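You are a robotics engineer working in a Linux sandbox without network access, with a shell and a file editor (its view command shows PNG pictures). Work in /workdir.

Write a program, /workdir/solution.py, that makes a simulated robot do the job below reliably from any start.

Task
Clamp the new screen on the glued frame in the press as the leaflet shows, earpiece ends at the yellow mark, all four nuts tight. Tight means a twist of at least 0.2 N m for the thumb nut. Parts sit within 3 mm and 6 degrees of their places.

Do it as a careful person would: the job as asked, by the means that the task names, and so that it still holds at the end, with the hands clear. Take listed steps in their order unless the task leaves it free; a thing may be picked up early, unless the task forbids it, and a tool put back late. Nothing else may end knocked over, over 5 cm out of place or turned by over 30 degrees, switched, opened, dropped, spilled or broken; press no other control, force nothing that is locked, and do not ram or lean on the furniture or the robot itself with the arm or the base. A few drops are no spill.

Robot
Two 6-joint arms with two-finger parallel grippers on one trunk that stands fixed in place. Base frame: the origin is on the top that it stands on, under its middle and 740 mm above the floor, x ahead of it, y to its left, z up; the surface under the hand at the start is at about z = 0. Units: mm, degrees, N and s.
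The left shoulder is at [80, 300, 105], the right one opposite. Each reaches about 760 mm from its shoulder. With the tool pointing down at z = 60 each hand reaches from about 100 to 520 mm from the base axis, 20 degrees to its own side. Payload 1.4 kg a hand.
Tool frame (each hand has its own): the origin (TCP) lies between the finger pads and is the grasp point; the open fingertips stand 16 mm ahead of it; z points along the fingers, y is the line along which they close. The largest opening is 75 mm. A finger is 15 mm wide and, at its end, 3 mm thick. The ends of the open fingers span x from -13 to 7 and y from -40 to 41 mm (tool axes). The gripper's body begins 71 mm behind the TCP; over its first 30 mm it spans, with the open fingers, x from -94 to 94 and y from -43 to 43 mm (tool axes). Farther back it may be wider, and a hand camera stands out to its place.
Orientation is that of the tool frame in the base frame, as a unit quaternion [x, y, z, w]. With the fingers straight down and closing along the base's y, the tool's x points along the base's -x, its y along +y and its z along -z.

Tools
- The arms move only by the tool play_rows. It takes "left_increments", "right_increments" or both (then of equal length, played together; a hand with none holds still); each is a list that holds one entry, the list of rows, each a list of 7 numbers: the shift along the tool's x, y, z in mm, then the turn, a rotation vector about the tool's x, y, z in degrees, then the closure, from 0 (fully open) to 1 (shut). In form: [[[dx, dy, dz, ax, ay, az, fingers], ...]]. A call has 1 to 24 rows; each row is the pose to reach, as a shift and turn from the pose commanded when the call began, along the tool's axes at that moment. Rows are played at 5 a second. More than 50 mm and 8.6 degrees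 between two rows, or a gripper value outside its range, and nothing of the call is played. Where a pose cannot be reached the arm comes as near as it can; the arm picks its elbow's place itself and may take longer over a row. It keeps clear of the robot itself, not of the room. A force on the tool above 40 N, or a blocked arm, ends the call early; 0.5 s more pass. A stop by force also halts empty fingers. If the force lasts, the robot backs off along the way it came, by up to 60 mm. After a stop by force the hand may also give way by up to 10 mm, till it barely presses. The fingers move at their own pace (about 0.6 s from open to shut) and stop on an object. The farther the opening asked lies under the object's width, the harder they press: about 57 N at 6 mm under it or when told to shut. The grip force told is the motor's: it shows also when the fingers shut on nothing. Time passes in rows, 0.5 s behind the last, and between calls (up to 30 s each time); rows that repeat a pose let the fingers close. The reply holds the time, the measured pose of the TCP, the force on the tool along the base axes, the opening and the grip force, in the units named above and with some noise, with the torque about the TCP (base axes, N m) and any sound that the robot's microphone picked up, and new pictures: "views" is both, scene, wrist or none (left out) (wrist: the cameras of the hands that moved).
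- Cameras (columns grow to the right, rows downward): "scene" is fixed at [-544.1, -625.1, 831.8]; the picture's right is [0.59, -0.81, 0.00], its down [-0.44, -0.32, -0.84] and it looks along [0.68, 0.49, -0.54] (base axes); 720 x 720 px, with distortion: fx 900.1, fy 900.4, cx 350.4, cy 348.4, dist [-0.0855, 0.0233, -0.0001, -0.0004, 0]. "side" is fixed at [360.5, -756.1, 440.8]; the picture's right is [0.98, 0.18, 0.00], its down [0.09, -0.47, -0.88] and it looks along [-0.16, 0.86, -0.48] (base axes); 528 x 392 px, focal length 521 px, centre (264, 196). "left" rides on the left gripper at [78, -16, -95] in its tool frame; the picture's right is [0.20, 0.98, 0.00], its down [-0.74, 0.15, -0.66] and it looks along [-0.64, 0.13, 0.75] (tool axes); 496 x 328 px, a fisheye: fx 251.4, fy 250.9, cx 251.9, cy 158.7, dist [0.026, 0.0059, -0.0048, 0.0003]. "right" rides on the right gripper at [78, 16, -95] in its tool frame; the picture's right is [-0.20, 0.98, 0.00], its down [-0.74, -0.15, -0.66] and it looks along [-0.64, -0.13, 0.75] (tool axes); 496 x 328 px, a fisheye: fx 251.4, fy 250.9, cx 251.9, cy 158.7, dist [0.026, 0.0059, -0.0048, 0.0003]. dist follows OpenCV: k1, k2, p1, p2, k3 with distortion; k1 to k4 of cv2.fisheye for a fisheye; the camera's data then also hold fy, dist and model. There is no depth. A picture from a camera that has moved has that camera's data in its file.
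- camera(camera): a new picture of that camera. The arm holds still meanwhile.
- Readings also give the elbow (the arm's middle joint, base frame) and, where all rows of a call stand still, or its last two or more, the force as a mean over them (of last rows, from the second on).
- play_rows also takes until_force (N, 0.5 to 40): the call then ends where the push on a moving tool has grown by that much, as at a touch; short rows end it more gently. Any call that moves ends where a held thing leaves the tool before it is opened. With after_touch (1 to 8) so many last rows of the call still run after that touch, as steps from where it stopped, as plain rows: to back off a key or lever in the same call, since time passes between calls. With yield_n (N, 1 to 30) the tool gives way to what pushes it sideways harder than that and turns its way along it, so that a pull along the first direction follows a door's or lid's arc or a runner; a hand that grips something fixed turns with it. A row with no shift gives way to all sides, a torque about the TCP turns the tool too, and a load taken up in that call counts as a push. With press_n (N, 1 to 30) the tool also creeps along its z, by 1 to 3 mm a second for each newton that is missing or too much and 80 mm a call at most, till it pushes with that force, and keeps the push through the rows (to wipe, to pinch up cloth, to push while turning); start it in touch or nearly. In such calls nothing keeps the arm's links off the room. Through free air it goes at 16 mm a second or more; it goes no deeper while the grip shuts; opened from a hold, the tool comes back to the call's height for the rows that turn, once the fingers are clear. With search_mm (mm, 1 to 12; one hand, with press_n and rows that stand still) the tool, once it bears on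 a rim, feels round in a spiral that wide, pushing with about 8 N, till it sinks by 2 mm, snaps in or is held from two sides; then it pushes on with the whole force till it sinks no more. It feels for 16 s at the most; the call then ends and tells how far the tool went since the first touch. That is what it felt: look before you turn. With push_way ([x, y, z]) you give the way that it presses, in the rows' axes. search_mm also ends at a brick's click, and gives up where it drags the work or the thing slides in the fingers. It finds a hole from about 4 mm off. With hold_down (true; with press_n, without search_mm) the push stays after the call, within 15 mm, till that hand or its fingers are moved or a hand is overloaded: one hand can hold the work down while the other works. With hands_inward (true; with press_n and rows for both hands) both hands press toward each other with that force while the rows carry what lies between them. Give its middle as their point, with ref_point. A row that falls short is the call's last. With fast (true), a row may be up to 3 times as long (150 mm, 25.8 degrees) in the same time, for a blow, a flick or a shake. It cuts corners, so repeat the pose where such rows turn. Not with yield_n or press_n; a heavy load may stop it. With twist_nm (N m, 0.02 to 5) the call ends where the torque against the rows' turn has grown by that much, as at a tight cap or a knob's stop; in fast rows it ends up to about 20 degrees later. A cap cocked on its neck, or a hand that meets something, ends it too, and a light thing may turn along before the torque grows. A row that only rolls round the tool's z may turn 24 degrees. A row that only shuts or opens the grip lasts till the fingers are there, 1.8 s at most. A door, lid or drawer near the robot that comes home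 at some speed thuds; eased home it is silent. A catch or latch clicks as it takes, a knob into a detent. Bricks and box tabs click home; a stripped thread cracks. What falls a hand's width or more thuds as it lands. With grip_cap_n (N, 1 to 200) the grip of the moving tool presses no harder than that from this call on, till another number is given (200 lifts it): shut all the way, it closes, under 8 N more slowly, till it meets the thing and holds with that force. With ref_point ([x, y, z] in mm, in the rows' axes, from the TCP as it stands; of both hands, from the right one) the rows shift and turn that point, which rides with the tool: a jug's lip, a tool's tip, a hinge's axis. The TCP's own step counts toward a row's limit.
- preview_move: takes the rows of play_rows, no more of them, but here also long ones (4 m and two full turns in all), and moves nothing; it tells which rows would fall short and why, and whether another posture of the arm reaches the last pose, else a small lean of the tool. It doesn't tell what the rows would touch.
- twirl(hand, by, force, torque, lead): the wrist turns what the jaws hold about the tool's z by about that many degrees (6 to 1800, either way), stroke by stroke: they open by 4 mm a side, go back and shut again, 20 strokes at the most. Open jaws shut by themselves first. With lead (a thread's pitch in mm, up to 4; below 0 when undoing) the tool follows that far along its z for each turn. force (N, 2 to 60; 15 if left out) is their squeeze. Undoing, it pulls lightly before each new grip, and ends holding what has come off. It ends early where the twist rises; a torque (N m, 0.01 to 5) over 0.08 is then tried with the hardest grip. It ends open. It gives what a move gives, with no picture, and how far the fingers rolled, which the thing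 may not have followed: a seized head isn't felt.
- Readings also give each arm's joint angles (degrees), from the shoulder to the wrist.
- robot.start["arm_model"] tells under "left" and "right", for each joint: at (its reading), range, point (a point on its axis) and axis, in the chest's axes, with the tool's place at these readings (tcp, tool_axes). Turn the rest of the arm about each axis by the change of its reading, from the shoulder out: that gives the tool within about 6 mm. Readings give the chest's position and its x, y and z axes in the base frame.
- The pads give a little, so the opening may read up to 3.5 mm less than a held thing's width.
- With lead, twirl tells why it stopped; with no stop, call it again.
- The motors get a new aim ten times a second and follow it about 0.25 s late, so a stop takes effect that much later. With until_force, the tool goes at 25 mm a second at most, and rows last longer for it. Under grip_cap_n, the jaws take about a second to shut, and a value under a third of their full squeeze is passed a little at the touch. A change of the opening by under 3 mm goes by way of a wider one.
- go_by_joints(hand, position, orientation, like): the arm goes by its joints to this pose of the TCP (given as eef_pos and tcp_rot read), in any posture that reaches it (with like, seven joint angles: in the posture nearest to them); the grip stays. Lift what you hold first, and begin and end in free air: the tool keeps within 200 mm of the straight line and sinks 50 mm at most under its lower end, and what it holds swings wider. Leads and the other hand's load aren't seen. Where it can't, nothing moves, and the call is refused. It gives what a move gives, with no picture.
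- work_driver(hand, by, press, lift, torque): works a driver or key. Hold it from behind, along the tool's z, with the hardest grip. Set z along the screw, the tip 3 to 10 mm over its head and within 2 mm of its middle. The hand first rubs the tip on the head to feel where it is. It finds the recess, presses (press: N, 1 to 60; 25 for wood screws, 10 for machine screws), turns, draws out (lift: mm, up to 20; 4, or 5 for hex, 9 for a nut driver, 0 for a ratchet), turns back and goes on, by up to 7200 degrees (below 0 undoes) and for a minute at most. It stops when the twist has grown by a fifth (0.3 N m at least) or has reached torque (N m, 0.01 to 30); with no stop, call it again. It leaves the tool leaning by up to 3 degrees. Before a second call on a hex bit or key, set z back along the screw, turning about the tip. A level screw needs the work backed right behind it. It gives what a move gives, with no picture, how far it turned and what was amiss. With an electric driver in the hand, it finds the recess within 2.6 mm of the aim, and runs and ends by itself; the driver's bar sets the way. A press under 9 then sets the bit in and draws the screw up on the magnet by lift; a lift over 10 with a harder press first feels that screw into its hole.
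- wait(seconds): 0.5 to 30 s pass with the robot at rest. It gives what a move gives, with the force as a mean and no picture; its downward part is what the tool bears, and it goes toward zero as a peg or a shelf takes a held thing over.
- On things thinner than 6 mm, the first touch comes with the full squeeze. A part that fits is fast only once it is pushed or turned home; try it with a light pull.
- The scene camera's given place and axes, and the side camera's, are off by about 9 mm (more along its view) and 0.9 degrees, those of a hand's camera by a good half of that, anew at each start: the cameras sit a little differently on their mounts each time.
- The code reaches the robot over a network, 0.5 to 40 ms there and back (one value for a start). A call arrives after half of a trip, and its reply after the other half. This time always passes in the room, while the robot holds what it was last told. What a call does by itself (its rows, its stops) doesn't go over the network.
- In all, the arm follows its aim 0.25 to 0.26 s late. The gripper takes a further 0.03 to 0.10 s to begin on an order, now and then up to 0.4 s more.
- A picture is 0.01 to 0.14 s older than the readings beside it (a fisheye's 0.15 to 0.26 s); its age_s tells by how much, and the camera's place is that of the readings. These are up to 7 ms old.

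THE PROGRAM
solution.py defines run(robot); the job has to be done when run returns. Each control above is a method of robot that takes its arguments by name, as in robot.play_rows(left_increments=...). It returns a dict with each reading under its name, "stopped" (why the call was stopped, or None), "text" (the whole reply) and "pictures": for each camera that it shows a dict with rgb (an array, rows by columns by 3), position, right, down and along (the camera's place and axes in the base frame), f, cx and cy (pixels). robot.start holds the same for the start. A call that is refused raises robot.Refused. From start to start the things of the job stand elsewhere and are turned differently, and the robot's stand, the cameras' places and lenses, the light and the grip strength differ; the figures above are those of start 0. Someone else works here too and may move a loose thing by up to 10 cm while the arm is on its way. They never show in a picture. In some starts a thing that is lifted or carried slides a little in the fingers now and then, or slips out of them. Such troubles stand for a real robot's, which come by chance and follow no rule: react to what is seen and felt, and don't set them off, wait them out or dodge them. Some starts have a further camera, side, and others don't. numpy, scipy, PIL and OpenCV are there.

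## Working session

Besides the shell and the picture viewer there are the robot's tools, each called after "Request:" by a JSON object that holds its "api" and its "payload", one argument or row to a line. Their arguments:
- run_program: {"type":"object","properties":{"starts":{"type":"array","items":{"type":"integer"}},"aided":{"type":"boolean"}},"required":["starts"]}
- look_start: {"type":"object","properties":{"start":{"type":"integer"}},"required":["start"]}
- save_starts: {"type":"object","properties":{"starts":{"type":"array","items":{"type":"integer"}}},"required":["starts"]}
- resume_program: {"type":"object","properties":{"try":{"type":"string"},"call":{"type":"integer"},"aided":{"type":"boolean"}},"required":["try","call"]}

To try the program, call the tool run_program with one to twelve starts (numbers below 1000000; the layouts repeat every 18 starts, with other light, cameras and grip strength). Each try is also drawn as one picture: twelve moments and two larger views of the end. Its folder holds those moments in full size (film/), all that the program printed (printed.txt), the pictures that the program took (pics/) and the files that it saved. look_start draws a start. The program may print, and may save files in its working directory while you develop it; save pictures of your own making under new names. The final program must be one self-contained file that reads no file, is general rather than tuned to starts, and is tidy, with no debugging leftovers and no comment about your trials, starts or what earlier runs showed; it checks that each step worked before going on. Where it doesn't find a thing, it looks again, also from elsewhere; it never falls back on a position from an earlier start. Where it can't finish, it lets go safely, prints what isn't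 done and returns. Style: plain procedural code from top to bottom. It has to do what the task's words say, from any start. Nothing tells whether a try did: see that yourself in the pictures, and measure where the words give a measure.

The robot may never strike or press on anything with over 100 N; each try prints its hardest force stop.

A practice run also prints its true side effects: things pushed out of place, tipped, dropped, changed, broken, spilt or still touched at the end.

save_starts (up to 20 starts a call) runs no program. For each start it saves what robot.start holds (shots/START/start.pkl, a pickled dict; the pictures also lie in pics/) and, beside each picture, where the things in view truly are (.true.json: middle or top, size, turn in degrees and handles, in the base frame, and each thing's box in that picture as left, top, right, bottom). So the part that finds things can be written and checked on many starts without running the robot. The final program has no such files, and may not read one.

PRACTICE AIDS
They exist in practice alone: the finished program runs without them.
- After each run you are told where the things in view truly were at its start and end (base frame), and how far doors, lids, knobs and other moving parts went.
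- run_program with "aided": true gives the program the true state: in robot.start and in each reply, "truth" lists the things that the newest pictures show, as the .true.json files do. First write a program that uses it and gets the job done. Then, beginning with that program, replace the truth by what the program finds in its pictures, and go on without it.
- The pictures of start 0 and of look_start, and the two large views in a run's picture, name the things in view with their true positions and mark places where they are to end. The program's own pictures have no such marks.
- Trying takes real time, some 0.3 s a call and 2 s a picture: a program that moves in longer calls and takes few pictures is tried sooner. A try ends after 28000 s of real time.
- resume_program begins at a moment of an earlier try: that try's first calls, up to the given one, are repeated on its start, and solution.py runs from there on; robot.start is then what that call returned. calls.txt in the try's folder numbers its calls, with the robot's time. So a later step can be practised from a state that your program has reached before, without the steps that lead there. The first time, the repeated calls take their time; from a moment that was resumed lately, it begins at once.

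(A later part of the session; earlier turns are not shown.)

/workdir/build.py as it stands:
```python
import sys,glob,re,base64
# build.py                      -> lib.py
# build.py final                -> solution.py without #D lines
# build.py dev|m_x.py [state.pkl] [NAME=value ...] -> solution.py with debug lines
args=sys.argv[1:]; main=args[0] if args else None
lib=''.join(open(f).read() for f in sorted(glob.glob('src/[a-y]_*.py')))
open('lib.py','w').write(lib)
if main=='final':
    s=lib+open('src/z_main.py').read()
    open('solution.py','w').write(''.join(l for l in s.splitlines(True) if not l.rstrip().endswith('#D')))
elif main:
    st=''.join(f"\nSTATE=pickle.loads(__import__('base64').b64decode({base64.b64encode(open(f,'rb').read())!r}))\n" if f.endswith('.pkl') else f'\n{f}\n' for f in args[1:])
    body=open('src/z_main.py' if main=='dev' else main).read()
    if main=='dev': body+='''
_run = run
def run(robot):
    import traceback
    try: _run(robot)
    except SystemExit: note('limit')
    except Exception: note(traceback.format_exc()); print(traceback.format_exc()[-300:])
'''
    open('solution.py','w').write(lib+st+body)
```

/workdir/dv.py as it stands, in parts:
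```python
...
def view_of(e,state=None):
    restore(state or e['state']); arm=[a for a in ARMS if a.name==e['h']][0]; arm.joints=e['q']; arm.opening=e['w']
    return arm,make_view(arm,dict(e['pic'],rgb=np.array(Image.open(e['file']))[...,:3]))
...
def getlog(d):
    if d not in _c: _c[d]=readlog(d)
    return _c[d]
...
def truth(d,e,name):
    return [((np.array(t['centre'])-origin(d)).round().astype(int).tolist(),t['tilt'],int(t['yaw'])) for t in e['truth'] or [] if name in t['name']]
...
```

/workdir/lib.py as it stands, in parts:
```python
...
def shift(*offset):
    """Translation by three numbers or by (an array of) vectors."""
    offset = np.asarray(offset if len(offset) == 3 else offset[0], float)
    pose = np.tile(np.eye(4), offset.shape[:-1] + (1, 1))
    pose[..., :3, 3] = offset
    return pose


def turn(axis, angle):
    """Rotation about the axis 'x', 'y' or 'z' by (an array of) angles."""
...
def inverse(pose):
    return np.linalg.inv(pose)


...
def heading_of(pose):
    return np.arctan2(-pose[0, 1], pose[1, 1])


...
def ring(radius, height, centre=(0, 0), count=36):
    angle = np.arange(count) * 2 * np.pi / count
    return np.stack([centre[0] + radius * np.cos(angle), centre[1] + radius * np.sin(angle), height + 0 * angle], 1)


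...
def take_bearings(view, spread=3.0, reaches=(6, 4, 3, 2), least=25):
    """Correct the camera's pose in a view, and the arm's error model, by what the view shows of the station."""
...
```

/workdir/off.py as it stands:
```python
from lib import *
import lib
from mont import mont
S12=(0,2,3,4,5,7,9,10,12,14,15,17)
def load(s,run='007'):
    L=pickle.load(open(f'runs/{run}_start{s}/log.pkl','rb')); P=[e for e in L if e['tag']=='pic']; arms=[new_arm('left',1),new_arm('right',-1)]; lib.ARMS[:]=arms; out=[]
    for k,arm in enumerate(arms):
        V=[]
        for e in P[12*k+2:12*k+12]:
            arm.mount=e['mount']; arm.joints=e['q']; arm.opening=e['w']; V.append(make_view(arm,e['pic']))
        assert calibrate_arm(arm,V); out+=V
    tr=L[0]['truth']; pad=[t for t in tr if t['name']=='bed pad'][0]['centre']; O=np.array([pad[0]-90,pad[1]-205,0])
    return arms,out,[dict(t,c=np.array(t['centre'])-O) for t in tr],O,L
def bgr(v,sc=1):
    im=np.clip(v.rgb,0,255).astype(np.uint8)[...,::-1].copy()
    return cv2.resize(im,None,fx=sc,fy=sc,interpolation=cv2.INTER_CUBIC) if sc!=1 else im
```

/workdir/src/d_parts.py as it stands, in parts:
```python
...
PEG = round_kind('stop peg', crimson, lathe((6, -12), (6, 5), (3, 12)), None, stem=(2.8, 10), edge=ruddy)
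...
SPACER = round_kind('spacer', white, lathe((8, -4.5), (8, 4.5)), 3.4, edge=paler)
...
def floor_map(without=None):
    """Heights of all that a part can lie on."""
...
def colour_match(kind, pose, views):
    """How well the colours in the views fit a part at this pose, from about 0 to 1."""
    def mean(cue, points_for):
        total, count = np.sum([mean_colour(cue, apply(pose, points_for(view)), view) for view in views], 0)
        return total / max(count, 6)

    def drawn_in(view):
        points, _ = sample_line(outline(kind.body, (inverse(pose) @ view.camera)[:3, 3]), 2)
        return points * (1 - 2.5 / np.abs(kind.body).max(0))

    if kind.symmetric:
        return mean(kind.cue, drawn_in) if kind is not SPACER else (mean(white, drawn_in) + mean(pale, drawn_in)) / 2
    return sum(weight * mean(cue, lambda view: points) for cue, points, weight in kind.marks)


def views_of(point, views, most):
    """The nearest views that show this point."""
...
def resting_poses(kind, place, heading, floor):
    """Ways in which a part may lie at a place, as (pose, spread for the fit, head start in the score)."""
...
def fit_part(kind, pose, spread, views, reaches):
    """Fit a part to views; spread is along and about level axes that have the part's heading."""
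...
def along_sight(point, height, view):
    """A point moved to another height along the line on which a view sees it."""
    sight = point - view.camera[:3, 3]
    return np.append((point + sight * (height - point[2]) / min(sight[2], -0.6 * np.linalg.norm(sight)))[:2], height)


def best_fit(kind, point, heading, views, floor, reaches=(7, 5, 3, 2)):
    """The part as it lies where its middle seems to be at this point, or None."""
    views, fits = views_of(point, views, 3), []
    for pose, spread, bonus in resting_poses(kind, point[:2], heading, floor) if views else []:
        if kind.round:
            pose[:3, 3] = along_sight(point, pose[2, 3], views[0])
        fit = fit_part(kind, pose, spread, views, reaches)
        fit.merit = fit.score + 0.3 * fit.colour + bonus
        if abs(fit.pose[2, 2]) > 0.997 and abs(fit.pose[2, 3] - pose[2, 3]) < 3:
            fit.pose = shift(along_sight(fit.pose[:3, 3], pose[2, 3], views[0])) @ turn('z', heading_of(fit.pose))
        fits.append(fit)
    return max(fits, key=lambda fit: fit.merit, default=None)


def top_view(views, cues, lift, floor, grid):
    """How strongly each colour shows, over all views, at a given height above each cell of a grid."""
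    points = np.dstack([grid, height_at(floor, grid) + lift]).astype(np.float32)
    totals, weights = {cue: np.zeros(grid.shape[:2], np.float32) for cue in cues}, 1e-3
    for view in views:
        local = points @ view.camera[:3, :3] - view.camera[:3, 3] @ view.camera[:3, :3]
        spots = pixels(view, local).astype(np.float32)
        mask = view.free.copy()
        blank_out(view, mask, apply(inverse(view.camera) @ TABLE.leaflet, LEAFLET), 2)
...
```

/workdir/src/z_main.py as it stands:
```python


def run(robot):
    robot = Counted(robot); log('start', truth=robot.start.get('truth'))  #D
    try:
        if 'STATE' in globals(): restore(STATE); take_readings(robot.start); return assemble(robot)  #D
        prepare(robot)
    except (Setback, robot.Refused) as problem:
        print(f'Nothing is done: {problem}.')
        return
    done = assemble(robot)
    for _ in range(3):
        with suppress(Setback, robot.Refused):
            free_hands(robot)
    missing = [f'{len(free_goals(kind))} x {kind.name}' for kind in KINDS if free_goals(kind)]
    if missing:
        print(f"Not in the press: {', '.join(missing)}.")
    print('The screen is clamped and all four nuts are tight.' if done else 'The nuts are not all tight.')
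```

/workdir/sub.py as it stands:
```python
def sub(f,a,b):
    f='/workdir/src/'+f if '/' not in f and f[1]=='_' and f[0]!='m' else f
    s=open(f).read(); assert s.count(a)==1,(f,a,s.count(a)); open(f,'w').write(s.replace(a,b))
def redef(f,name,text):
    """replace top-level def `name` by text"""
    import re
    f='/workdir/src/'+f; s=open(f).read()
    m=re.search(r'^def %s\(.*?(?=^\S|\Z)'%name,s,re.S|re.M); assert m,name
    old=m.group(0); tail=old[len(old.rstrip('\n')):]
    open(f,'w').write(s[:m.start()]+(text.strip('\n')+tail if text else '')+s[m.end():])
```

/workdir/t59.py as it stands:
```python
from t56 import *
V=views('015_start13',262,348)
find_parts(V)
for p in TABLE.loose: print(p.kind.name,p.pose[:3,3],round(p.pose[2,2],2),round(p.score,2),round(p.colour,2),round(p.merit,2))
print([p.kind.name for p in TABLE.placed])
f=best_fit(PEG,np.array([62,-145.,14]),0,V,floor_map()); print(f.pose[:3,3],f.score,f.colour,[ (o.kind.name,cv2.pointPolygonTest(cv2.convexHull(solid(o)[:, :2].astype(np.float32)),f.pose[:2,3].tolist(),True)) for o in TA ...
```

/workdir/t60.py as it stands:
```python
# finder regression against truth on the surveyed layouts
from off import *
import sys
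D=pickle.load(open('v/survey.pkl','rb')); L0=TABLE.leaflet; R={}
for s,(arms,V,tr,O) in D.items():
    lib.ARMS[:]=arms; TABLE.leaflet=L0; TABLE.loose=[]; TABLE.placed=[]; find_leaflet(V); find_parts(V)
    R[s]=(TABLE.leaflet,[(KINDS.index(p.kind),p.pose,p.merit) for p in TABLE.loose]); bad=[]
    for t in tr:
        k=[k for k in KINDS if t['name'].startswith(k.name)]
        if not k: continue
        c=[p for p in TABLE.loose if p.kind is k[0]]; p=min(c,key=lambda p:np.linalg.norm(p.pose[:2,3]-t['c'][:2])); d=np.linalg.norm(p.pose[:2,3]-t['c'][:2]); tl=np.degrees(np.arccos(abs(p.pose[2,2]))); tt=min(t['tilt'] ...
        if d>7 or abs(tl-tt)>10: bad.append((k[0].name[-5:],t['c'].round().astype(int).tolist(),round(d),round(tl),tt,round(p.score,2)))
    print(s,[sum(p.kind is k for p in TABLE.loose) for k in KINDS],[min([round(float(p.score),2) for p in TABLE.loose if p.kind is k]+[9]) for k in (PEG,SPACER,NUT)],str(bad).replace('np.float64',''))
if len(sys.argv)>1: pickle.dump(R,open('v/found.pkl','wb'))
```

View /workdir/v/a.png

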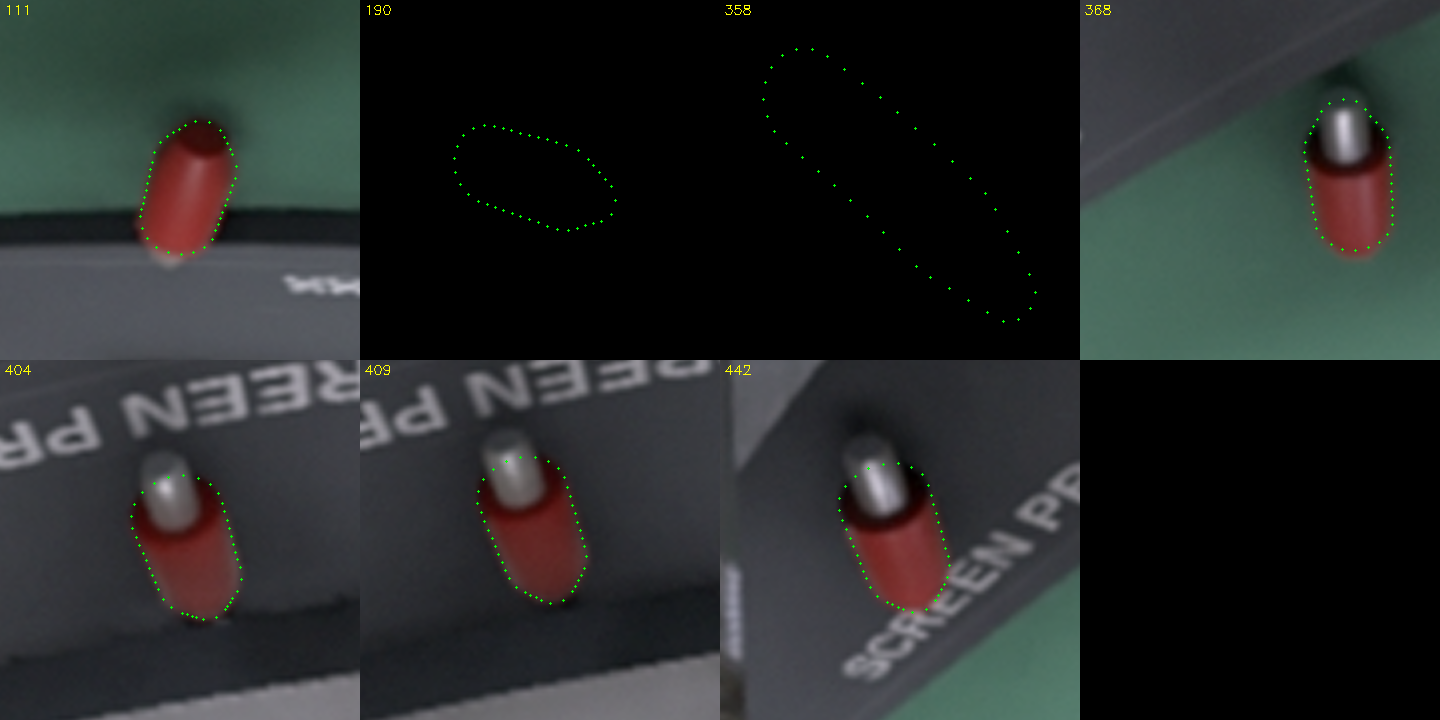

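```bash
cd /workdir && python - <<'E'
from sub import *
sub('d_parts.py',"""    if kind.symmetric:
        return mean(kind.cue, drawn_in) if kind is not SPACER else (mean(white, drawn_in) + mean(pale, drawn_in)) / 2
""","""    def stem(view):
        return ring(0.7, -16, count=6 * int((inverse(pose) @ view.camera)[2, 3] < -16))

    if kind is PEG:   # its stem is not red, which tells the way it points when it lies
        return mean(crimson, drawn_in) - mean(crimson, stem)
    if kind is SPACER:
        return (mean(white, drawn_in) + mean(pale, drawn_in)) / 2
    if kind.symmetric:
        return mean(kind.cue, drawn_in)
""")
sub('d_parts.py',"""        fits.append(fit)
    return max(fits, key=lambda fit: fit.merit, default=None)
""","""        fits.append(fit)
    return max(fits, key=lambda fit: fit.merit, default=None)
""")
redef('d_parts.py','best_fit','''
def best_fit(kind, point, heading, views, floor, reaches=(7, 5, 3, 2)):
    """The part as it lies where its middle seems to be at this point, or None."""
    def attempt(pose, spread, bonus):
        fit = fit_part(kind, pose, spread, views, reaches)
        fit.merit, fit.spread = fit.score + 0.3 * fit.colour + bonus, spread
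        if abs(fit.pose[2, 2]) > 0.997 and abs(fit.pose[2, 3] - pose[2, 3]) < 3:
            fit.pose = shift(along_sight(fit.pose[:3, 3], pose[2, 3], views[0])) @ turn('z', heading_of(fit.pose))
        return fit

    views = views_of(point, views, 3)
    if not views:
        return None
    ways = resting_poses(kind, point[:2], heading, floor)
    for pose, _, _ in ways if kind.round else []:
        pose[:3, 3] = along_sight(point, pose[2, 3], views[0])
    fit = max((attempt(*way) for way in ways), key=lambda fit: fit.merit)
    if kind is PEG and abs(fit.pose[2, 2]) < 0.5:   # it may lie the other way round
        ends = [attempt(fit.pose @ shift(0, 0, slip) @ turn('y', np.pi), fit.spread, 0) for slip in (-6, 0, 6)]
        fit = max([fit] + ends, key=lambda fit: fit.merit)
    return fit
''')
E
python build.py; cat > t69.py <<'E'
from dv import *
d='015_start9'; L,P=getlog(d)
for e in P[24:]:
    ly=[p for p in e['state']['loose'] if p[0]==0 and abs(p[1][2,2])<.5]
    if not ly or e['held']: continue
    p=ly[0][1][:3,3]
    if np.linalg.norm(e['cam'][:3,3]-p)>190: continue
    arm,v=view_of(e); take_bearings(v); f=best_fit(PEG,p,0,[v],floor_map(),(14,9,6,4,3,2))
    if f: print(round(e['t']),f.pose[:3,3],f.pose[:3,2],round(f.score,2),round(f.colour,2),[x for x in truth(d,e,'peg') if x[1]>20])
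E
python t69.py; python t60.py save | cut -c1-150; python t59.py | grep peg
```

```text
111 [-157.27  -48.8     6.7 ] [-0.89  0.44 -0.1 ] 0.75 1.0 [([-151, -53, 8], 98, 55)]
368 [-162.68  -60.25    6.57] [-0.88  0.47  0.05] 0.76 0.75 [([-157, -63, 6], 90, 62)]
404 [-95.16   0.82  14.57] [ 1.   -0.    0.02] 0.79 0.86 [([-100, 0, 14], 90, -90)]
409 [-94.47   0.84  14.45] [ 1.   -0.    0.02] 0.77 0.85 [([-100, 0, 14], 90, -90)]
442 [-101.16    1.48   14.39] [-0.7   0.71  0.01] 0.71 0.75 [([-97, -2, 14], 90, 45)]
0 [6, 1, 1, 1, 1, 2, 4, 4] [0.78, 0.64, 0.65] []
2 [6, 1, 1, 1, 1, 2, 4, 4] [0.76, 0.67, 0.66] []
3 [6, 1, 1, 1, 1, 2, 4, 4] [0.68, 0.6, 0.66] []
4 [6, 1, 1, 1, 1, 2, 4, 4] [0.81, 0.59, 0.62] [('p peg', [-160, -101, 6], 7, 90, 90, (0.81))]
5 [6, 1, 1, 1, 1, 2, 4, 4] [0.76, 0.63, 0.76] []
7 [6, 1, 1, 1, 1, 2, 4, 4] [0.88, 0.7, 0.63] []
9 [6, 1, 1, 1, 1, 2, 4, 4] [0.7, 0.63, 0.55] []
10 [6, 1, 1, 1, 1, 2, 4, 4] [0.88, 0.64, 0.54] [('p peg', [132, -157, 25], 9, 0, 0, (0.92))]
12 [6, 1, 1, 1, 1, 2, 4, 4] [0.86, 0.64, 0.72] []
14 [6, 1, 1, 1, 1, 2, 4, 4] [0.78, 0.7, 0.62] []
15 [6, 1, 1, 1, 1, 2, 4, 4] [0.8, 0.65, 0.71] []
17 [6, 1, 1, 1, 1, 2, 4, 4] [0.88, 0.61, 0.64] []
stop peg [124.49  21.49  30.  ] 1.0 0.95 1.0 1.76
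stop peg [  67.45 -142.77   14.69] 0.01 0.66 0.93 1.26
['stop peg', 'stop peg', 'stop peg', 'stop peg']
[  67.49 -142.71   14.65] 0.6544159122545293 0.9325106669280488 [('stop peg', 5.96023886717869)]
```

```bash
cd /workdir && python build.py dev LIMIT=1900
```

```text
(no output)
```

Request:
{"api": "run_program", "payload": {
  "starts": [0,2,3,4,5,7,9,10,12,14,15,17],
  "aided": true
}}

```text
start 0: the program ran to its end; ended at 2038 s after 1099 calls; force stops 0; side effects: none; picture: runs/018_start0/film.png
truly, at the start (base frame, mm): bed pad middle [480.0, 305.0, 18.0], turned -90.0 degrees; glued frame middle [390.0, 305.0, 19.0], turned -90.0 degrees; new screen middle [300.0, 305.0, 17.0], turned -90.0 degrees; pressure plate middle [478.0, -115.0, 14.0], turned -90.0 degrees; stop peg middle [337.0, -28.0, 25.0], turned -160.0 degrees; stop peg middle [351.0, -147.0, 25.0], turned -113.0 degrees; stop peg middle [208.0, 7.0, 17.0], turned 147.0 degrees; stop peg middle [517.0, -210.0, 25.0], turned 161.0 degrees; stop peg middle [178.0, -93.0, 17.0], turned 60.0 degrees; stop peg middle [263.0, -126.0, 25.0], turned 108.0 degrees; clamp bar middle [280.0, 395.0, 13.0], turned -88.0 degrees; clamp bar middle [307.0, 456.0, 13.0], turned 80.0 degrees; nylon spacer middle [480.0, -235.0, 13.0], turned -45.0 degrees; nylon spacer middle [273.0, -289.0, 5.0], turned 43.0 degrees; nylon spacer middle [269.0, -231.0, 13.0], turned -145.0 degrees; nylon spacer middle [398.0, -288.0, 8.0], turned -1.0 degrees
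truly, at the end (base frame, mm): bed pad middle [391.0, 100.0, 27.0], turned -90.0 degrees; glued frame middle [391.0, 100.0, 33.0], turned -90.0 degrees; new screen middle [391.0, 100.0, 37.0], turned -89.0 degrees; pressure plate middle [391.0, 99.0, 45.0], turned -90.0 degrees; stop peg middle [391.0, 31.0, 31.0], turned 79.0 degrees; stop peg middle [427.0, 48.0, 31.0], turned -78.0 degrees; stop peg middle [390.0, 169.0, 31.0], turned 146.0 degrees; stop peg middle [426.0, 169.0, 30.0], turned -179.0 degrees; stop peg middle [356.0, 48.0, 31.0], turned 124.0 degrees; stop peg middle [355.0, 152.0, 31.0], turned 58.0 degrees; clamp bar middle [391.0, 137.0, 56.0], turned -90.0 degrees; clamp bar middle [392.0, 62.0, 56.0], turned 91.0 degrees; nylon spacer middle [443.0, 138.0, 65.0], turned 11.0 degrees; nylon spacer middle [339.0, 61.0, 65.0], turned -168.0 degrees; nylon spacer middle [443.0, 62.0, 65.0], turned -115.0 degrees; nylon spacer middle [339.0, 137.0, 65.0], turned 137.0 degrees
Setback: the left arm did not get through: out of reach.

start 2: the program ran to its end; ended at 2043 s after 1068 calls; force stops 0; side effects: none; picture: runs/018_start2/film.png
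truly, at the start (base frame, mm): bed pad middle [480.0, 305.0, 18.0], turned -90.0 degrees; glued frame middle [390.0, 305.0, 19.0], turned -90.0 degrees; new screen middle [300.0, 305.0, 17.0], turned -90.0 degrees; pressure plate middle [478.0, -115.0, 14.0], turned -90.0 degrees; stop peg middle [402.0, -275.0, 25.0], turned 153.0 degrees; stop peg middle [497.0, 144.0, 25.0], turned -36.0 degrees; stop peg middle [376.0, -171.0, 25.0], turned 6.0 degrees; stop peg middle [365.0, -346.0, 17.0], turned 24.0 degrees; stop peg middle [474.0, -278.0, 25.0], turned -171.0 degrees; stop peg middle [448.0, -241.0, 25.0], turned -113.0 degrees; clamp bar middle [178.0, 55.0, 5.0], turned -42.0 degrees; clamp bar middle [390.0, 455.0, 13.0], turned -90.0 degrees; nylon spacer middle [610.0, -146.0, 5.0], turned -148.0 degrees; nylon spacer middle [266.0, -222.0, 13.0], turned 52.0 degrees; nylon spacer middle [245.0, -46.0, 7.0], turned -91.0 degrees; nylon spacer middle [224.0, -86.0, 5.0], turned -142.0 degrees
truly, at the end (base frame, mm): bed pad middle [390.0, 100.0, 27.0], turned 89.0 degrees; glued frame middle [390.0, 100.0, 33.0], turned -91.0 degrees; new screen middle [391.0, 100.0, 37.0], turned -91.0 degrees; pressure plate middle [391.0, 100.0, 45.0], turned -90.0 degrees; stop peg middle [426.0, 48.0, 31.0], turned 101.0 degrees; stop peg middle [391.0, 168.0, 31.0], turned -15.0 degrees; stop peg middle [354.0, 48.0, 31.0], turned 146.0 degrees; stop peg middle [391.0, 31.0, 31.0], turned 78.0 degrees; stop peg middle [427.0, 152.0, 31.0], turned -169.0 degrees; stop peg middle [355.0, 152.0, 31.0], turned -79.0 degrees; clamp bar middle [391.0, 137.0, 56.0], turned 90.0 degrees; clamp bar middle [390.0, 62.0, 56.0], turned -90.0 degrees; nylon spacer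 middle [442.0, 137.0, 65.0], turned -131.0 degrees; nylon spacer middle [442.0, 61.0, 65.0], turned 61.0 degrees; nylon spacer middle [339.0, 138.0, 65.0], turned 157.0 degrees; nylon spacer middle [339.0, 62.0, 65.0], turned -96.0 degrees
Setback: the spacer does not sit in its place.
Setback: the left arm did not get through: stopped in row 5 (left hand): the held thing left the tool; the commanded pose is now the measured one.

start 3: the program ran to its end; ended at 2002 s after 1087 calls; force stops 0; side effects: none; picture: runs/018_start3/film.png
truly, at the start (base frame, mm): bed pad middle [430.0, 305.0, 18.0], turned -90.0 degrees; glued frame middle [340.0, 305.0, 19.0], turned -90.0 degrees; new screen middle [250.0, 305.0, 17.0], turned -90.0 degrees; pressure plate middle [448.0, -279.0, 14.0], turned -51.0 degrees; stop peg middle [218.0, 46.0, 25.0], turned -4.0 degrees; stop peg middle [332.0, -176.0, 25.0], turned 25.0 degrees; stop peg middle [431.0, -99.0, 25.0], turned 107.0 degrees; stop peg middle [438.0, -15.0, 25.0], turned 109.0 degrees; stop peg middle [129.0, -104.0, 17.0], turned 173.0 degrees; stop peg middle [221.0, -84.0, 25.0], turned -97.0 degrees; clamp bar middle [340.0, 405.0, 13.0], turned -90.0 degrees; clamp bar middle [340.0, 455.0, 13.0], turned -90.0 degrees; nylon spacer middle [235.0, -146.0, 13.0], turned -69.0 degrees; nylon spacer middle [452.0, 38.0, 13.0], turned -26.0 degrees; nylon spacer middle [342.0, -302.0, 5.0], turned 120.0 degrees; nylon spacer middle [540.0, -194.0, 5.0], turned -162.0 degrees
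truly, at the end (base frame, mm): bed pad middle [340.0, 99.0, 27.0], turned 91.0 degrees; glued frame middle [340.0, 99.0, 33.0], turned -90.0 degrees; new screen middle [340.0, 99.0, 36.0], turned -89.0 degrees; pressure plate middle [340.0, 99.0, 44.0], turned 91.0 degrees; stop peg middle [340.0, 169.0, 31.0], turned -1.0 degrees; stop peg middle [376.0, 48.0, 31.0], turned 70.0 degrees; stop peg middle [304.0, 152.0, 31.0], turned -169.0 degrees; stop peg middle [376.0, 152.0, 31.0], turned 110.0 degrees; stop peg middle [305.0, 48.0, 31.0], turned -124.0 degrees; stop peg middle [340.0, 31.0, 31.0], turned -124.0 degrees; clamp bar middle [340.0, 62.0, 55.0], turned -90.0 degrees; clamp bar middle [340.0, 138.0, 55.0], turned -90.0 degrees; nylon spacer middle [289.0, 62.0, 65.0], turned 4.0 degrees; nylon spacer middle [289.0, 139.0, 65.0], turned -26.0 degrees; nylon spacer middle [391.0, 62.0, 65.0], turned 121.0 degrees; nylon spacer middle [392.0, 138.0, 65.0], turned 112.0 degrees
Setback: the thumb nut has slipped from the fingers.

start 4: the program ran to its end; ended at 480 s after 326 calls; force stops 0; side effects: none; picture: runs/018_start4/film.png
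truly, at the start (base frame, mm): bed pad middle [430.0, 355.0, 18.0], turned -90.0 degrees; glued frame middle [340.0, 355.0, 19.0], turned -90.0 degrees; new screen middle [250.0, 355.0, 17.0], turned -90.0 degrees; pressure plate middle [435.0, -241.0, 13.0], turned 105.0 degrees; stop peg middle [68.0, -170.0, 17.0], turned 61.0 degrees; stop peg middle [167.0, 162.0, 17.0], turned -94.0 degrees; stop peg middle [180.0, 49.0, 6.0], turned 84.0 degrees; stop peg middle [191.0, -42.0, 17.0], turned 121.0 degrees; stop peg middle [348.0, -276.0, 17.0], turned -39.0 degrees; stop peg middle [132.0, -47.0, 17.0], turned -40.0 degrees; clamp bar middle [340.0, 455.0, 13.0], turned -90.0 degrees; clamp bar middle [340.0, 505.0, 13.0], turned -90.0 degrees; nylon spacer middle [196.0, -220.0, 5.0], turned 94.0 degrees; nylon spacer middle [327.0, 29.0, 13.0], turned -90.0 degrees; nylon spacer middle [193.0, -147.0, 7.0], turned 95.0 degrees; nylon spacer middle [258.0, -172.0, 13.0], turned -7.0 degrees
truly, at the end (base frame, mm): bed pad middle [430.0, 355.0, 18.0], turned -90.0 degrees; glued frame middle [340.0, 355.0, 19.0], turned -90.0 degrees; new screen middle [250.0, 355.0, 17.0], turned -90.0 degrees; pressure plate middle [435.0, -241.0, 13.0], turned 105.0 degrees; stop peg middle [68.0, -170.0, 17.0], turned 61.0 degrees; stop peg middle [340.0, 219.0, 31.0], turned -85.0 degrees; stop peg middle [340.0, 81.0, 31.0], turned -81.0 degrees; stop peg middle [305.0, 98.0, 31.0], turned 168.0 degrees; stop peg middle [348.0, -276.0, 17.0], turned -39.0 degrees; stop peg middle [375.0, 202.0, 31.0], turned -2.0 degrees; clamp bar middle [340.0, 455.0, 13.0], turned -90.0 degrees; clamp bar middle [340.0, 505.0, 13.0], turned -90.0 degrees; nylon spacer middle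 [196.0, -220.0, 5.0], turned 94.0 degrees; nylon spacer middle [327.0, 29.0, 13.0], turned -90.0 degrees; nylon spacer middle [193.0, -147.0, 7.0], turned 95.0 degrees; nylon spacer middle [258.0, -172.0, 13.0], turned -7.0 degrees
Setback: the left arm did not get through: out of reach.
Setback: the left arm did not get through: out of reach.
Not in the press: 2 x stop peg, 1 x bed pad, 1 x glued frame, 1 x new screen, 1 x pressure plate, 2 x clamp bar, 4 x spacer, 4 x thumb nut.
The nuts are not all tight.

start 5: the program ran to its end; ended at 2003 s after 1019 calls; force stops 0; side effects: none; picture: runs/018_start5/film.png
truly, at the start (base frame, mm): bed pad middle [480.0, 305.0, 18.0], turned -90.0 degrees; glued frame middle [390.0, 305.0, 19.0], turned -90.0 degrees; new screen middle [300.0, 305.0, 17.0], turned -90.0 degrees; pressure plate middle [238.0, 49.0, 12.0], turned 78.0 degrees; stop peg middle [441.0, -228.0, 25.0], turned -40.0 degrees; stop peg middle [375.0, -40.0, 25.0], turned 87.0 degrees; stop peg middle [429.0, -37.0, 25.0], turned -115.0 degrees; stop peg middle [484.0, -249.0, 25.0], turned 28.0 degrees; stop peg middle [322.0, -343.0, 17.0], turned -97.0 degrees; stop peg middle [471.0, -114.0, 25.0], turned -167.0 degrees; clamp bar middle [488.0, 74.0, 13.0], turned 173.0 degrees; clamp bar middle [245.0, 417.0, 12.0], turned 92.0 degrees; nylon spacer middle [214.0, -69.0, 5.0], turned 130.0 degrees; nylon spacer middle [219.0, -319.0, 5.0], turned 107.0 degrees; nylon spacer middle [225.0, -269.0, 5.0], turned 65.0 degrees; nylon spacer middle [153.0, -157.0, 5.0], turned -85.0 degrees
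truly, at the end (base frame, mm): bed pad middle [391.0, 100.0, 27.0], turned 90.0 degrees; glued frame middle [391.0, 100.0, 33.0], turned -90.0 degrees; new screen middle [391.0, 101.0, 37.0], turned -90.0 degrees; pressure plate middle [390.0, 99.0, 45.0], turned 90.0 degrees; stop peg middle [355.0, 48.0, 31.0], turned 168.0 degrees; stop peg middle [390.0, 169.0, 31.0], turned 103.0 degrees; stop peg middle [426.0, 152.0, 31.0], turned -124.0 degrees; stop peg middle [426.0, 48.0, 31.0], turned 56.0 degrees; stop peg middle [391.0, 32.0, 31.0], turned -57.0 degrees; stop peg middle [355.0, 152.0, 31.0], turned 124.0 degrees; clamp bar middle [390.0, 63.0, 56.0], turned -90.0 degrees; clamp bar middle [391.0, 139.0, 56.0], turned 90.0 degrees; nylon spacer middle [339.0, 139.0, 65.0], turned -141.0 degrees; nylon spacer middle [442.0, 62.0, 65.0], turned 87.0 degrees; nylon spacer middle [442.0, 138.0, 65.0], turned 124.0 degrees; nylon spacer middle [339.0, 63.0, 65.0], turned 101.0 degrees

start 7: the program ran to its end; ended at 2008 s after 1233 calls; force stops 0; side effects: none; picture: runs/018_start7/film.png
truly, at the start (base frame, mm): bed pad middle [480.0, 255.0, 18.0], turned -90.0 degrees; glued frame middle [390.0, 255.0, 19.0], turned -90.0 degrees; new screen middle [300.0, 255.0, 17.0], turned -90.0 degrees; pressure plate middle [478.0, -165.0, 14.0], turned -90.0 degrees; stop peg middle [513.0, -412.0, 17.0], turned 99.0 degrees; stop peg middle [461.0, -255.0, 25.0], turned -133.0 degrees; stop peg middle [464.0, -326.0, 25.0], turned 133.0 degrees; stop peg middle [570.0, -246.0, 17.0], turned 56.0 degrees; stop peg middle [389.0, -293.0, 26.0], turned -24.0 degrees; stop peg middle [295.0, -288.0, 25.0], turned -89.0 degrees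; clamp bar middle [434.0, 368.0, 13.0], turned 94.0 degrees; clamp bar middle [194.0, 263.0, 5.0], turned 147.0 degrees; nylon spacer middle [211.0, 113.0, 5.0], turned -124.0 degrees; nylon spacer middle [248.0, -293.0, 9.0], turned 12.0 degrees; nylon spacer middle [515.0, 24.0, 13.0], turned -33.0 degrees; nylon spacer middle [487.0, -292.0, 13.0], turned 3.0 degrees
truly, at the end (base frame, mm): bed pad middle [390.0, 49.0, 27.0], turned -91.0 degrees; glued frame middle [391.0, 50.0, 33.0], turned -90.0 degrees; new screen middle [391.0, 51.0, 36.0], turned -90.0 degrees; pressure plate middle [390.0, 51.0, 44.0], turned -90.0 degrees; stop peg middle [354.0, 102.0, 31.0], turned 146.0 degrees; stop peg middle [426.0, -2.0, 31.0], turned -101.0 degrees; stop peg middle [390.0, 119.0, 31.0], turned -175.0 degrees; stop peg middle [426.0, 102.0, 31.0], turned 34.0 degrees; stop peg middle [354.0, -2.0, 31.0], turned 123.0 degrees; stop peg middle [390.0, -19.0, 31.0], turned -56.0 degrees; clamp bar middle [389.0, 88.0, 55.0], turned 90.0 degrees; clamp bar middle [390.0, 12.0, 55.0], turned -90.0 degrees; nylon spacer middle [338.0, 89.0, 65.0], turned -103.0 degrees; nylon spacer middle [441.0, 12.0, 64.0], turned 175.0 degrees; nylon spacer middle [442.0, 88.0, 64.0], turned -89.0 degrees; nylon spacer middle [338.0, 12.0, 65.0], turned 66.0 degrees

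start 9: the program ran to its end; ended at 2176 s after 1073 calls; force stops 0; side effects: none; picture: runs/018_start9/film.png
truly, at the start (base frame, mm): bed pad middle [480.0, 305.0, 18.0], turned -90.0 degrees; glued frame middle [390.0, 305.0, 19.0], turned -90.0 degrees; new screen middle [300.0, 305.0, 17.0], turned -90.0 degrees; pressure plate middle [478.0, -115.0, 14.0], turned -90.0 degrees; stop peg middle [239.0, 47.0, 8.0], turned 55.0 degrees; stop peg middle [499.0, 68.0, 25.0], turned 162.0 degrees; stop peg middle [191.0, 156.0, 17.0], turned 15.0 degrees; stop peg middle [605.0, -146.0, 17.0], turned 86.0 degrees; stop peg middle [189.0, -214.0, 17.0], turned 20.0 degrees; stop peg middle [210.0, -297.0, 17.0], turned 132.0 degrees; clamp bar middle [390.0, 405.0, 13.0], turned -90.0 degrees; clamp bar middle [323.0, 484.0, 12.0], turned -97.0 degrees; nylon spacer middle [197.0, 6.0, 5.0], turned -35.0 degrees; nylon spacer middle [189.0, -54.0, 5.0], turned -155.0 degrees; nylon spacer middle [530.0, -308.0, 5.0], turned -93.0 degrees; nylon spacer middle [501.0, -212.0, 13.0], turned -141.0 degrees
truly, at the end (base frame, mm): bed pad middle [391.0, 99.0, 27.0], turned 90.0 degrees; glued frame middle [390.0, 101.0, 33.0], turned -89.0 degrees; new screen middle [391.0, 102.0, 37.0], turned -89.0 degrees; pressure plate middle [391.0, 99.0, 45.0], turned -90.0 degrees; stop peg middle [355.0, 48.0, 31.0], turned 1.0 degrees; stop peg middle [426.0, 48.0, 31.0], turned -124.0 degrees; stop peg middle [370.0, 170.0, 30.0], turned 90.0 degrees; stop peg middle [355.0, 151.0, 31.0], turned 64.0 degrees; stop peg middle [426.0, 152.0, 31.0], turned 82.0 degrees; stop peg middle [391.0, 31.0, 31.0], turned 124.0 degrees; clamp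 bar middle [390.0, 138.0, 56.0], turned -90.0 degrees; clamp bar middle [391.0, 62.0, 56.0], turned -90.0 degrees; nylon spacer middle [339.0, 138.0, 65.0], turned -27.0 degrees; nylon spacer middle [338.0, 61.0, 65.0], turned -113.0 degrees; nylon spacer middle [442.0, 138.0, 65.0], turned -105.0 degrees; nylon spacer middle [443.0, 62.0, 65.0], turned -126.0 degrees

start 10: the program ran to its end; ended at 1220 s after 631 calls; force stops 0; side effects: none; picture: runs/018_start10/film.png
truly, at the start (base frame, mm): bed pad middle [480.0, 155.0, 18.0], turned -90.0 degrees; glued frame middle [390.0, 155.0, 19.0], turned -90.0 degrees; new screen middle [300.0, 155.0, 17.0], turned -90.0 degrees; pressure plate middle [536.0, -347.0, 12.0], turned 85.0 degrees; stop peg middle [258.0, -347.0, 25.0], turned -96.0 degrees; stop peg middle [517.0, 71.0, 25.0], turned 161.0 degrees; stop peg middle [522.0, -207.0, 25.0], turned -29.0 degrees; stop peg middle [220.0, -39.0, 17.0], turned -129.0 degrees; stop peg middle [216.0, -71.0, 17.0], turned -139.0 degrees; stop peg middle [293.0, -183.0, 25.0], turned -15.0 degrees; clamp bar middle [390.0, 255.0, 13.0], turned -90.0 degrees; clamp bar middle [479.0, 321.0, 13.0], turned 75.0 degrees; nylon spacer middle [468.0, -487.0, 5.0], turned -143.0 degrees; nylon spacer middle [268.0, -80.0, 13.0], turned -86.0 degrees; nylon spacer middle [312.0, -229.0, 13.0], turned -38.0 degrees; nylon spacer middle [293.0, -323.0, 13.0], turned -37.0 degrees
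truly, at the end (base frame, mm): bed pad middle [390.0, -51.0, 27.0], turned -90.0 degrees; glued frame middle [390.0, -52.0, 34.0], turned -90.0 degrees; new screen middle [390.0, -51.0, 37.0], turned -90.0 degrees; pressure plate middle [536.0, -347.0, 12.0], turned 86.0 degrees; stop peg middle [390.0, -120.0, 32.0], turned -62.0 degrees; stop peg middle [426.0, 2.0, 31.0], turned -171.0 degrees; stop peg middle [354.0, 2.0, 31.0], turned 73.0 degrees; stop peg middle [390.0, 19.0, 31.0], turned -81.0 degrees; stop peg middle [426.0, -102.0, 31.0], turned 114.0 degrees; stop peg middle [354.0, -102.0, 31.0], turned 124.0 degrees; clamp bar middle [390.0, 255.0, 13.0], turned -90.0 degrees; clamp bar middle [479.0, 321.0, 13.0], turned 75.0 degrees; nylon spacer middle [468.0, -487.0, 5.0], turned -143.0 degrees; nylon spacer middle [268.0, -80.0, 13.0], turned -86.0 degrees; nylon spacer middle [312.0, -229.0, 13.0], turned -38.0 degrees; nylon spacer middle [293.0, -323.0, 13.0], turned -37.0 degrees
Setback: no pressure plate is within reach.
Setback: no pressure plate is within reach.
Setback: no pressure plate is within reach.
Setback: no pressure plate is within reach.
Setback: no pressure plate is within reach.
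Setback: no pressure plate is within reach.
Setback: no pressure plate is within reach.
Not in the press: 1 x pressure plate, 2 x clamp bar, 4 x spacer, 4 x thumb nut.
The nuts are not all tight.

start 12: the program ran to its end; ended at 2022 s after 1307 calls; force stops 0; side effects: none; picture: runs/018_start12/film.png
truly, at the start (base frame, mm): bed pad middle [480.0, 305.0, 18.0], turned -90.0 degrees; glued frame middle [390.0, 305.0, 19.0], turned -90.0 degrees; new screen middle [300.0, 305.0, 17.0], turned -90.0 degrees; pressure plate middle [497.0, -161.0, 14.0], turned 88.0 degrees; stop peg middle [300.0, -253.0, 25.0], turned 0.0 degrees; stop peg middle [457.0, -245.0, 25.0], turned 135.0 degrees; stop peg middle [356.0, -122.0, 25.0], turned -55.0 degrees; stop peg middle [223.0, 148.0, 17.0], turned 129.0 degrees; stop peg middle [439.0, -23.0, 25.0], turned -108.0 degrees; stop peg middle [196.0, -104.0, 17.0], turned 77.0 degrees; clamp bar middle [390.0, 405.0, 13.0], turned -90.0 degrees; clamp bar middle [390.0, 455.0, 13.0], turned -90.0 degrees; nylon spacer middle [205.0, -323.0, 5.0], turned -80.0 degrees; nylon spacer middle [126.0, -214.0, 5.0], turned -176.0 degrees; nylon spacer middle [433.0, -279.0, 13.0], turned 24.0 degrees; nylon spacer middle [284.0, 35.0, 13.0], turned -18.0 degrees
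truly, at the end (base frame, mm): bed pad middle [390.0, 100.0, 27.0], turned 90.0 degrees; glued frame middle [390.0, 100.0, 33.0], turned -90.0 degrees; new screen middle [391.0, 101.0, 37.0], turned -90.0 degrees; pressure plate middle [390.0, 100.0, 45.0], turned 89.0 degrees; stop peg middle [390.0, 31.0, 31.0], turned 11.0 degrees; stop peg middle [354.0, 152.0, 31.0], turned 159.0 degrees; stop peg middle [426.0, 48.0, 31.0], turned 38.0 degrees; stop peg middle [391.0, 169.0, 31.0], turned 147.0 degrees; stop peg middle [426.0, 152.0, 31.0], turned -84.0 degrees; stop peg middle [354.0, 48.0, 31.0], turned 162.0 degrees; clamp bar middle [391.0, 137.0, 56.0], turned -90.0 degrees; clamp bar middle [390.0, 62.0, 56.0], turned -91.0 degrees; nylon spacer middle [338.0, 63.0, 65.0], turned -118.0 degrees; nylon spacer middle [442.0, 138.0, 65.0], turned -138.0 degrees; nylon spacer middle [442.0, 62.0, 65.0], turned 65.0 degrees; nylon spacer middle [338.0, 138.0, 65.0], turned 23.0 degrees
Setback: the spacer is not where it was.

start 14: the program ran to its end; ended at 317 s after 296 calls; force stops 0; side effects: none; picture: runs/018_start14/film.png
truly, at the start (base frame, mm): bed pad middle [430.0, 255.0, 18.0], turned -90.0 degrees; glued frame middle [340.0, 255.0, 19.0], turned -90.0 degrees; new screen middle [250.0, 255.0, 17.0], turned -90.0 degrees; pressure plate middle [495.0, -208.0, 12.0], turned 4.0 degrees; stop peg middle [282.0, -104.0, 25.0], turned 50.0 degrees; stop peg middle [198.0, -318.0, 17.0], turned 28.0 degrees; stop peg middle [147.0, -304.0, 17.0], turned 82.0 degrees; stop peg middle [154.0, -177.0, 17.0], turned -148.0 degrees; stop peg middle [410.0, -296.0, 25.0], turned -23.0 degrees; stop peg middle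 [108.0, -210.0, 17.0], turned 131.0 degrees; clamp bar middle [309.0, 347.0, 13.0], turned -94.0 degrees; clamp bar middle [152.0, 252.0, 5.0], turned -22.0 degrees; nylon spacer middle [156.0, 62.0, 5.0], turned -58.0 degrees; nylon spacer middle [411.0, -384.0, 5.0], turned 154.0 degrees; nylon spacer middle [286.0, -164.0, 13.0], turned -113.0 degrees; nylon spacer middle [325.0, -263.0, 13.0], turned 125.0 degrees
truly, at the end (base frame, mm): bed pad middle [430.0, 255.0, 18.0], turned -90.0 degrees; glued frame middle [340.0, 255.0, 19.0], turned -90.0 degrees; new screen middle [250.0, 255.0, 17.0], turned -90.0 degrees; pressure plate middle [495.0, -208.0, 12.0], turned 4.0 degrees; stop peg middle [340.0, 119.0, 31.0], turned -151.0 degrees; stop peg middle [305.0, -2.0, 31.0], turned 128.0 degrees; stop peg middle [147.0, -304.0, 17.0], turned 82.0 degrees; stop peg middle [340.0, -19.0, 31.0], turned -107.0 degrees; stop peg middle [376.0, -2.0, 31.0], turned 17.0 degrees; stop peg middle [108.0, -210.0, 17.0], turned 131.0 degrees; clamp bar middle [309.0, 347.0, 13.0], turned -94.0 degrees; clamp bar middle [152.0, 252.0, 5.0], turned -22.0 degrees; nylon spacer middle [156.0, 62.0, 5.0], turned -58.0 degrees; nylon spacer middle [411.0, -384.0, 5.0], turned 154.0 degrees; nylon spacer middle [286.0, -164.0, 13.0], turned -113.0 degrees; nylon spacer middle [325.0, -263.0, 13.0], turned 125.0 degrees
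Not in the press: 2 x stop peg, 1 x bed pad, 1 x glued frame, 1 x new screen, 1 x pressure plate, 2 x clamp bar, 4 x spacer, 4 x thumb nut.
The nuts are not all tight.

start 15: the program ran to its end; ended at 1251 s after 898 calls; force stops 0; side effects: none; picture: runs/018_start15/film.png
truly, at the start (base frame, mm): bed pad middle [430.0, 305.0, 18.0], turned -90.0 degrees; glued frame middle [340.0, 305.0, 19.0], turned -90.0 degrees; new screen middle [250.0, 305.0, 17.0], turned -90.0 degrees; pressure plate middle [476.0, -189.0, 14.0], turned 2.0 degrees; stop peg middle [155.0, 144.0, 17.0], turned -120.0 degrees; stop peg middle [355.0, -336.0, 17.0], turned 166.0 degrees; stop peg middle [245.0, -133.0, 25.0], turned 159.0 degrees; stop peg middle [301.0, -87.0, 25.0], turned -110.0 degrees; stop peg middle [470.0, 103.0, 25.0], turned -157.0 degrees; stop peg middle [354.0, -278.0, 25.0], turned -134.0 degrees; clamp bar middle [340.0, 405.0, 13.0], turned -90.0 degrees; clamp bar middle [340.0, 455.0, 13.0], turned -90.0 degrees; nylon spacer middle [145.0, -100.0, 5.0], turned 74.0 degrees; nylon spacer middle [300.0, -26.0, 13.0], turned -123.0 degrees; nylon spacer middle [410.0, -23.0, 13.0], turned 5.0 degrees; nylon spacer middle [155.0, -196.0, 5.0], turned -173.0 degrees
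truly, at the end (base frame, mm): bed pad middle [339.0, 100.0, 27.0], turned 90.0 degrees; glued frame middle [340.0, 101.0, 33.0], turned -90.0 degrees; new screen middle [340.0, 102.0, 37.0], turned -90.0 degrees; pressure plate middle [340.0, 99.0, 45.0], turned 90.0 degrees; stop peg middle [340.0, 169.0, 32.0], turned -108.0 degrees; stop peg middle [340.0, 31.0, 31.0], turned -147.0 degrees; stop peg middle [304.0, 48.0, 31.0], turned -60.0 degrees; stop peg middle [375.0, 152.0, 31.0], turned -29.0 degrees; stop peg middle [304.0, 152.0, 31.0], turned 95.0 degrees; stop peg middle [376.0, 48.0, 31.0], turned 178.0 degrees; clamp bar middle [340.0, 138.0, 56.0], turned -90.0 degrees; clamp bar middle [340.0, 61.0, 56.0], turned -90.0 degrees; nylon spacer middle [288.0, 137.0, 65.0], turned 60.0 degrees; nylon spacer middle [288.0, 62.0, 65.0], turned -44.0 degrees; nylon spacer middle [392.0, 138.0, 65.0], turned 27.0 degrees; nylon spacer middle [391.0, 61.0, 65.0], turned -163.0 degrees
Setback: the pressure plate does not sit in its place.
Setback: the spacer is not where it was.
Not in the press: 1 x thumb nut.
The nuts are not all tight.

start 17: the program ran to its end; ended at 1938 s after 1046 calls; force stops 0; side effects: none; picture: runs/018_start17/film.png
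truly, at the start (base frame, mm): bed pad middle [430.0, 155.0, 18.0], turned -90.0 degrees; glued frame middle [340.0, 155.0, 19.0], turned -90.0 degrees; new screen middle [250.0, 155.0, 17.0], turned -90.0 degrees; pressure plate middle [438.0, -345.0, 14.0], turned -134.0 degrees; stop peg middle [143.0, -10.0, 17.0], turned 120.0 degrees; stop peg middle [136.0, -323.0, 17.0], turned 120.0 degrees; stop peg middle [434.0, -175.0, 25.0], turned -47.0 degrees; stop peg middle [328.0, -485.0, 17.0], turned 73.0 degrees; stop peg middle [461.0, -249.0, 25.0], turned 112.0 degrees; stop peg middle [158.0, -382.0, 17.0], turned -154.0 degrees; clamp bar middle [340.0, 255.0, 13.0], turned -90.0 degrees; clamp bar middle [340.0, 305.0, 13.0], turned -90.0 degrees; nylon spacer middle [247.0, -117.0, 13.0], turned 145.0 degrees; nylon spacer middle [458.0, 5.0, 13.0], turned -126.0 degrees; nylon spacer middle [526.0, -475.0, 5.0], turned -25.0 degrees; thumb nut middle [125.0, -116.0, 7.0], turned 35.0 degrees
truly, at the end (base frame, mm): bed pad middle [341.0, -51.0, 27.0], turned -90.0 degrees; glued frame middle [340.0, -50.0, 33.0], turned -90.0 degrees; new screen middle [341.0, -50.0, 36.0], turned -90.0 degrees; pressure plate middle [341.0, -50.0, 44.0], turned -90.0 degrees; stop peg middle [341.0, 19.0, 31.0], turned 70.0 degrees; stop peg middle [377.0, 2.0, 31.0], turned 145.0 degrees; stop peg middle [376.0, -103.0, 31.0], turned -131.0 degrees; stop peg middle [340.0, -119.0, 31.0], turned 123.0 degrees; stop peg middle [305.0, 2.0, 31.0], turned 101.0 degrees; stop peg middle [304.0, -102.0, 31.0], turned 82.0 degrees; clamp bar middle [340.0, -88.0, 55.0], turned -90.0 degrees; clamp bar middle [341.0, -12.0, 55.0], turned -90.0 degrees; nylon spacer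 middle [288.0, -88.0, 65.0], turned 51.0 degrees; nylon spacer middle [392.0, -89.0, 65.0], turned -96.0 degrees; nylon spacer middle [392.0, -11.0, 65.0], turned 36.0 degrees; nylon spacer middle [288.0, -12.0, 65.0], turned 65.0 degrees
```

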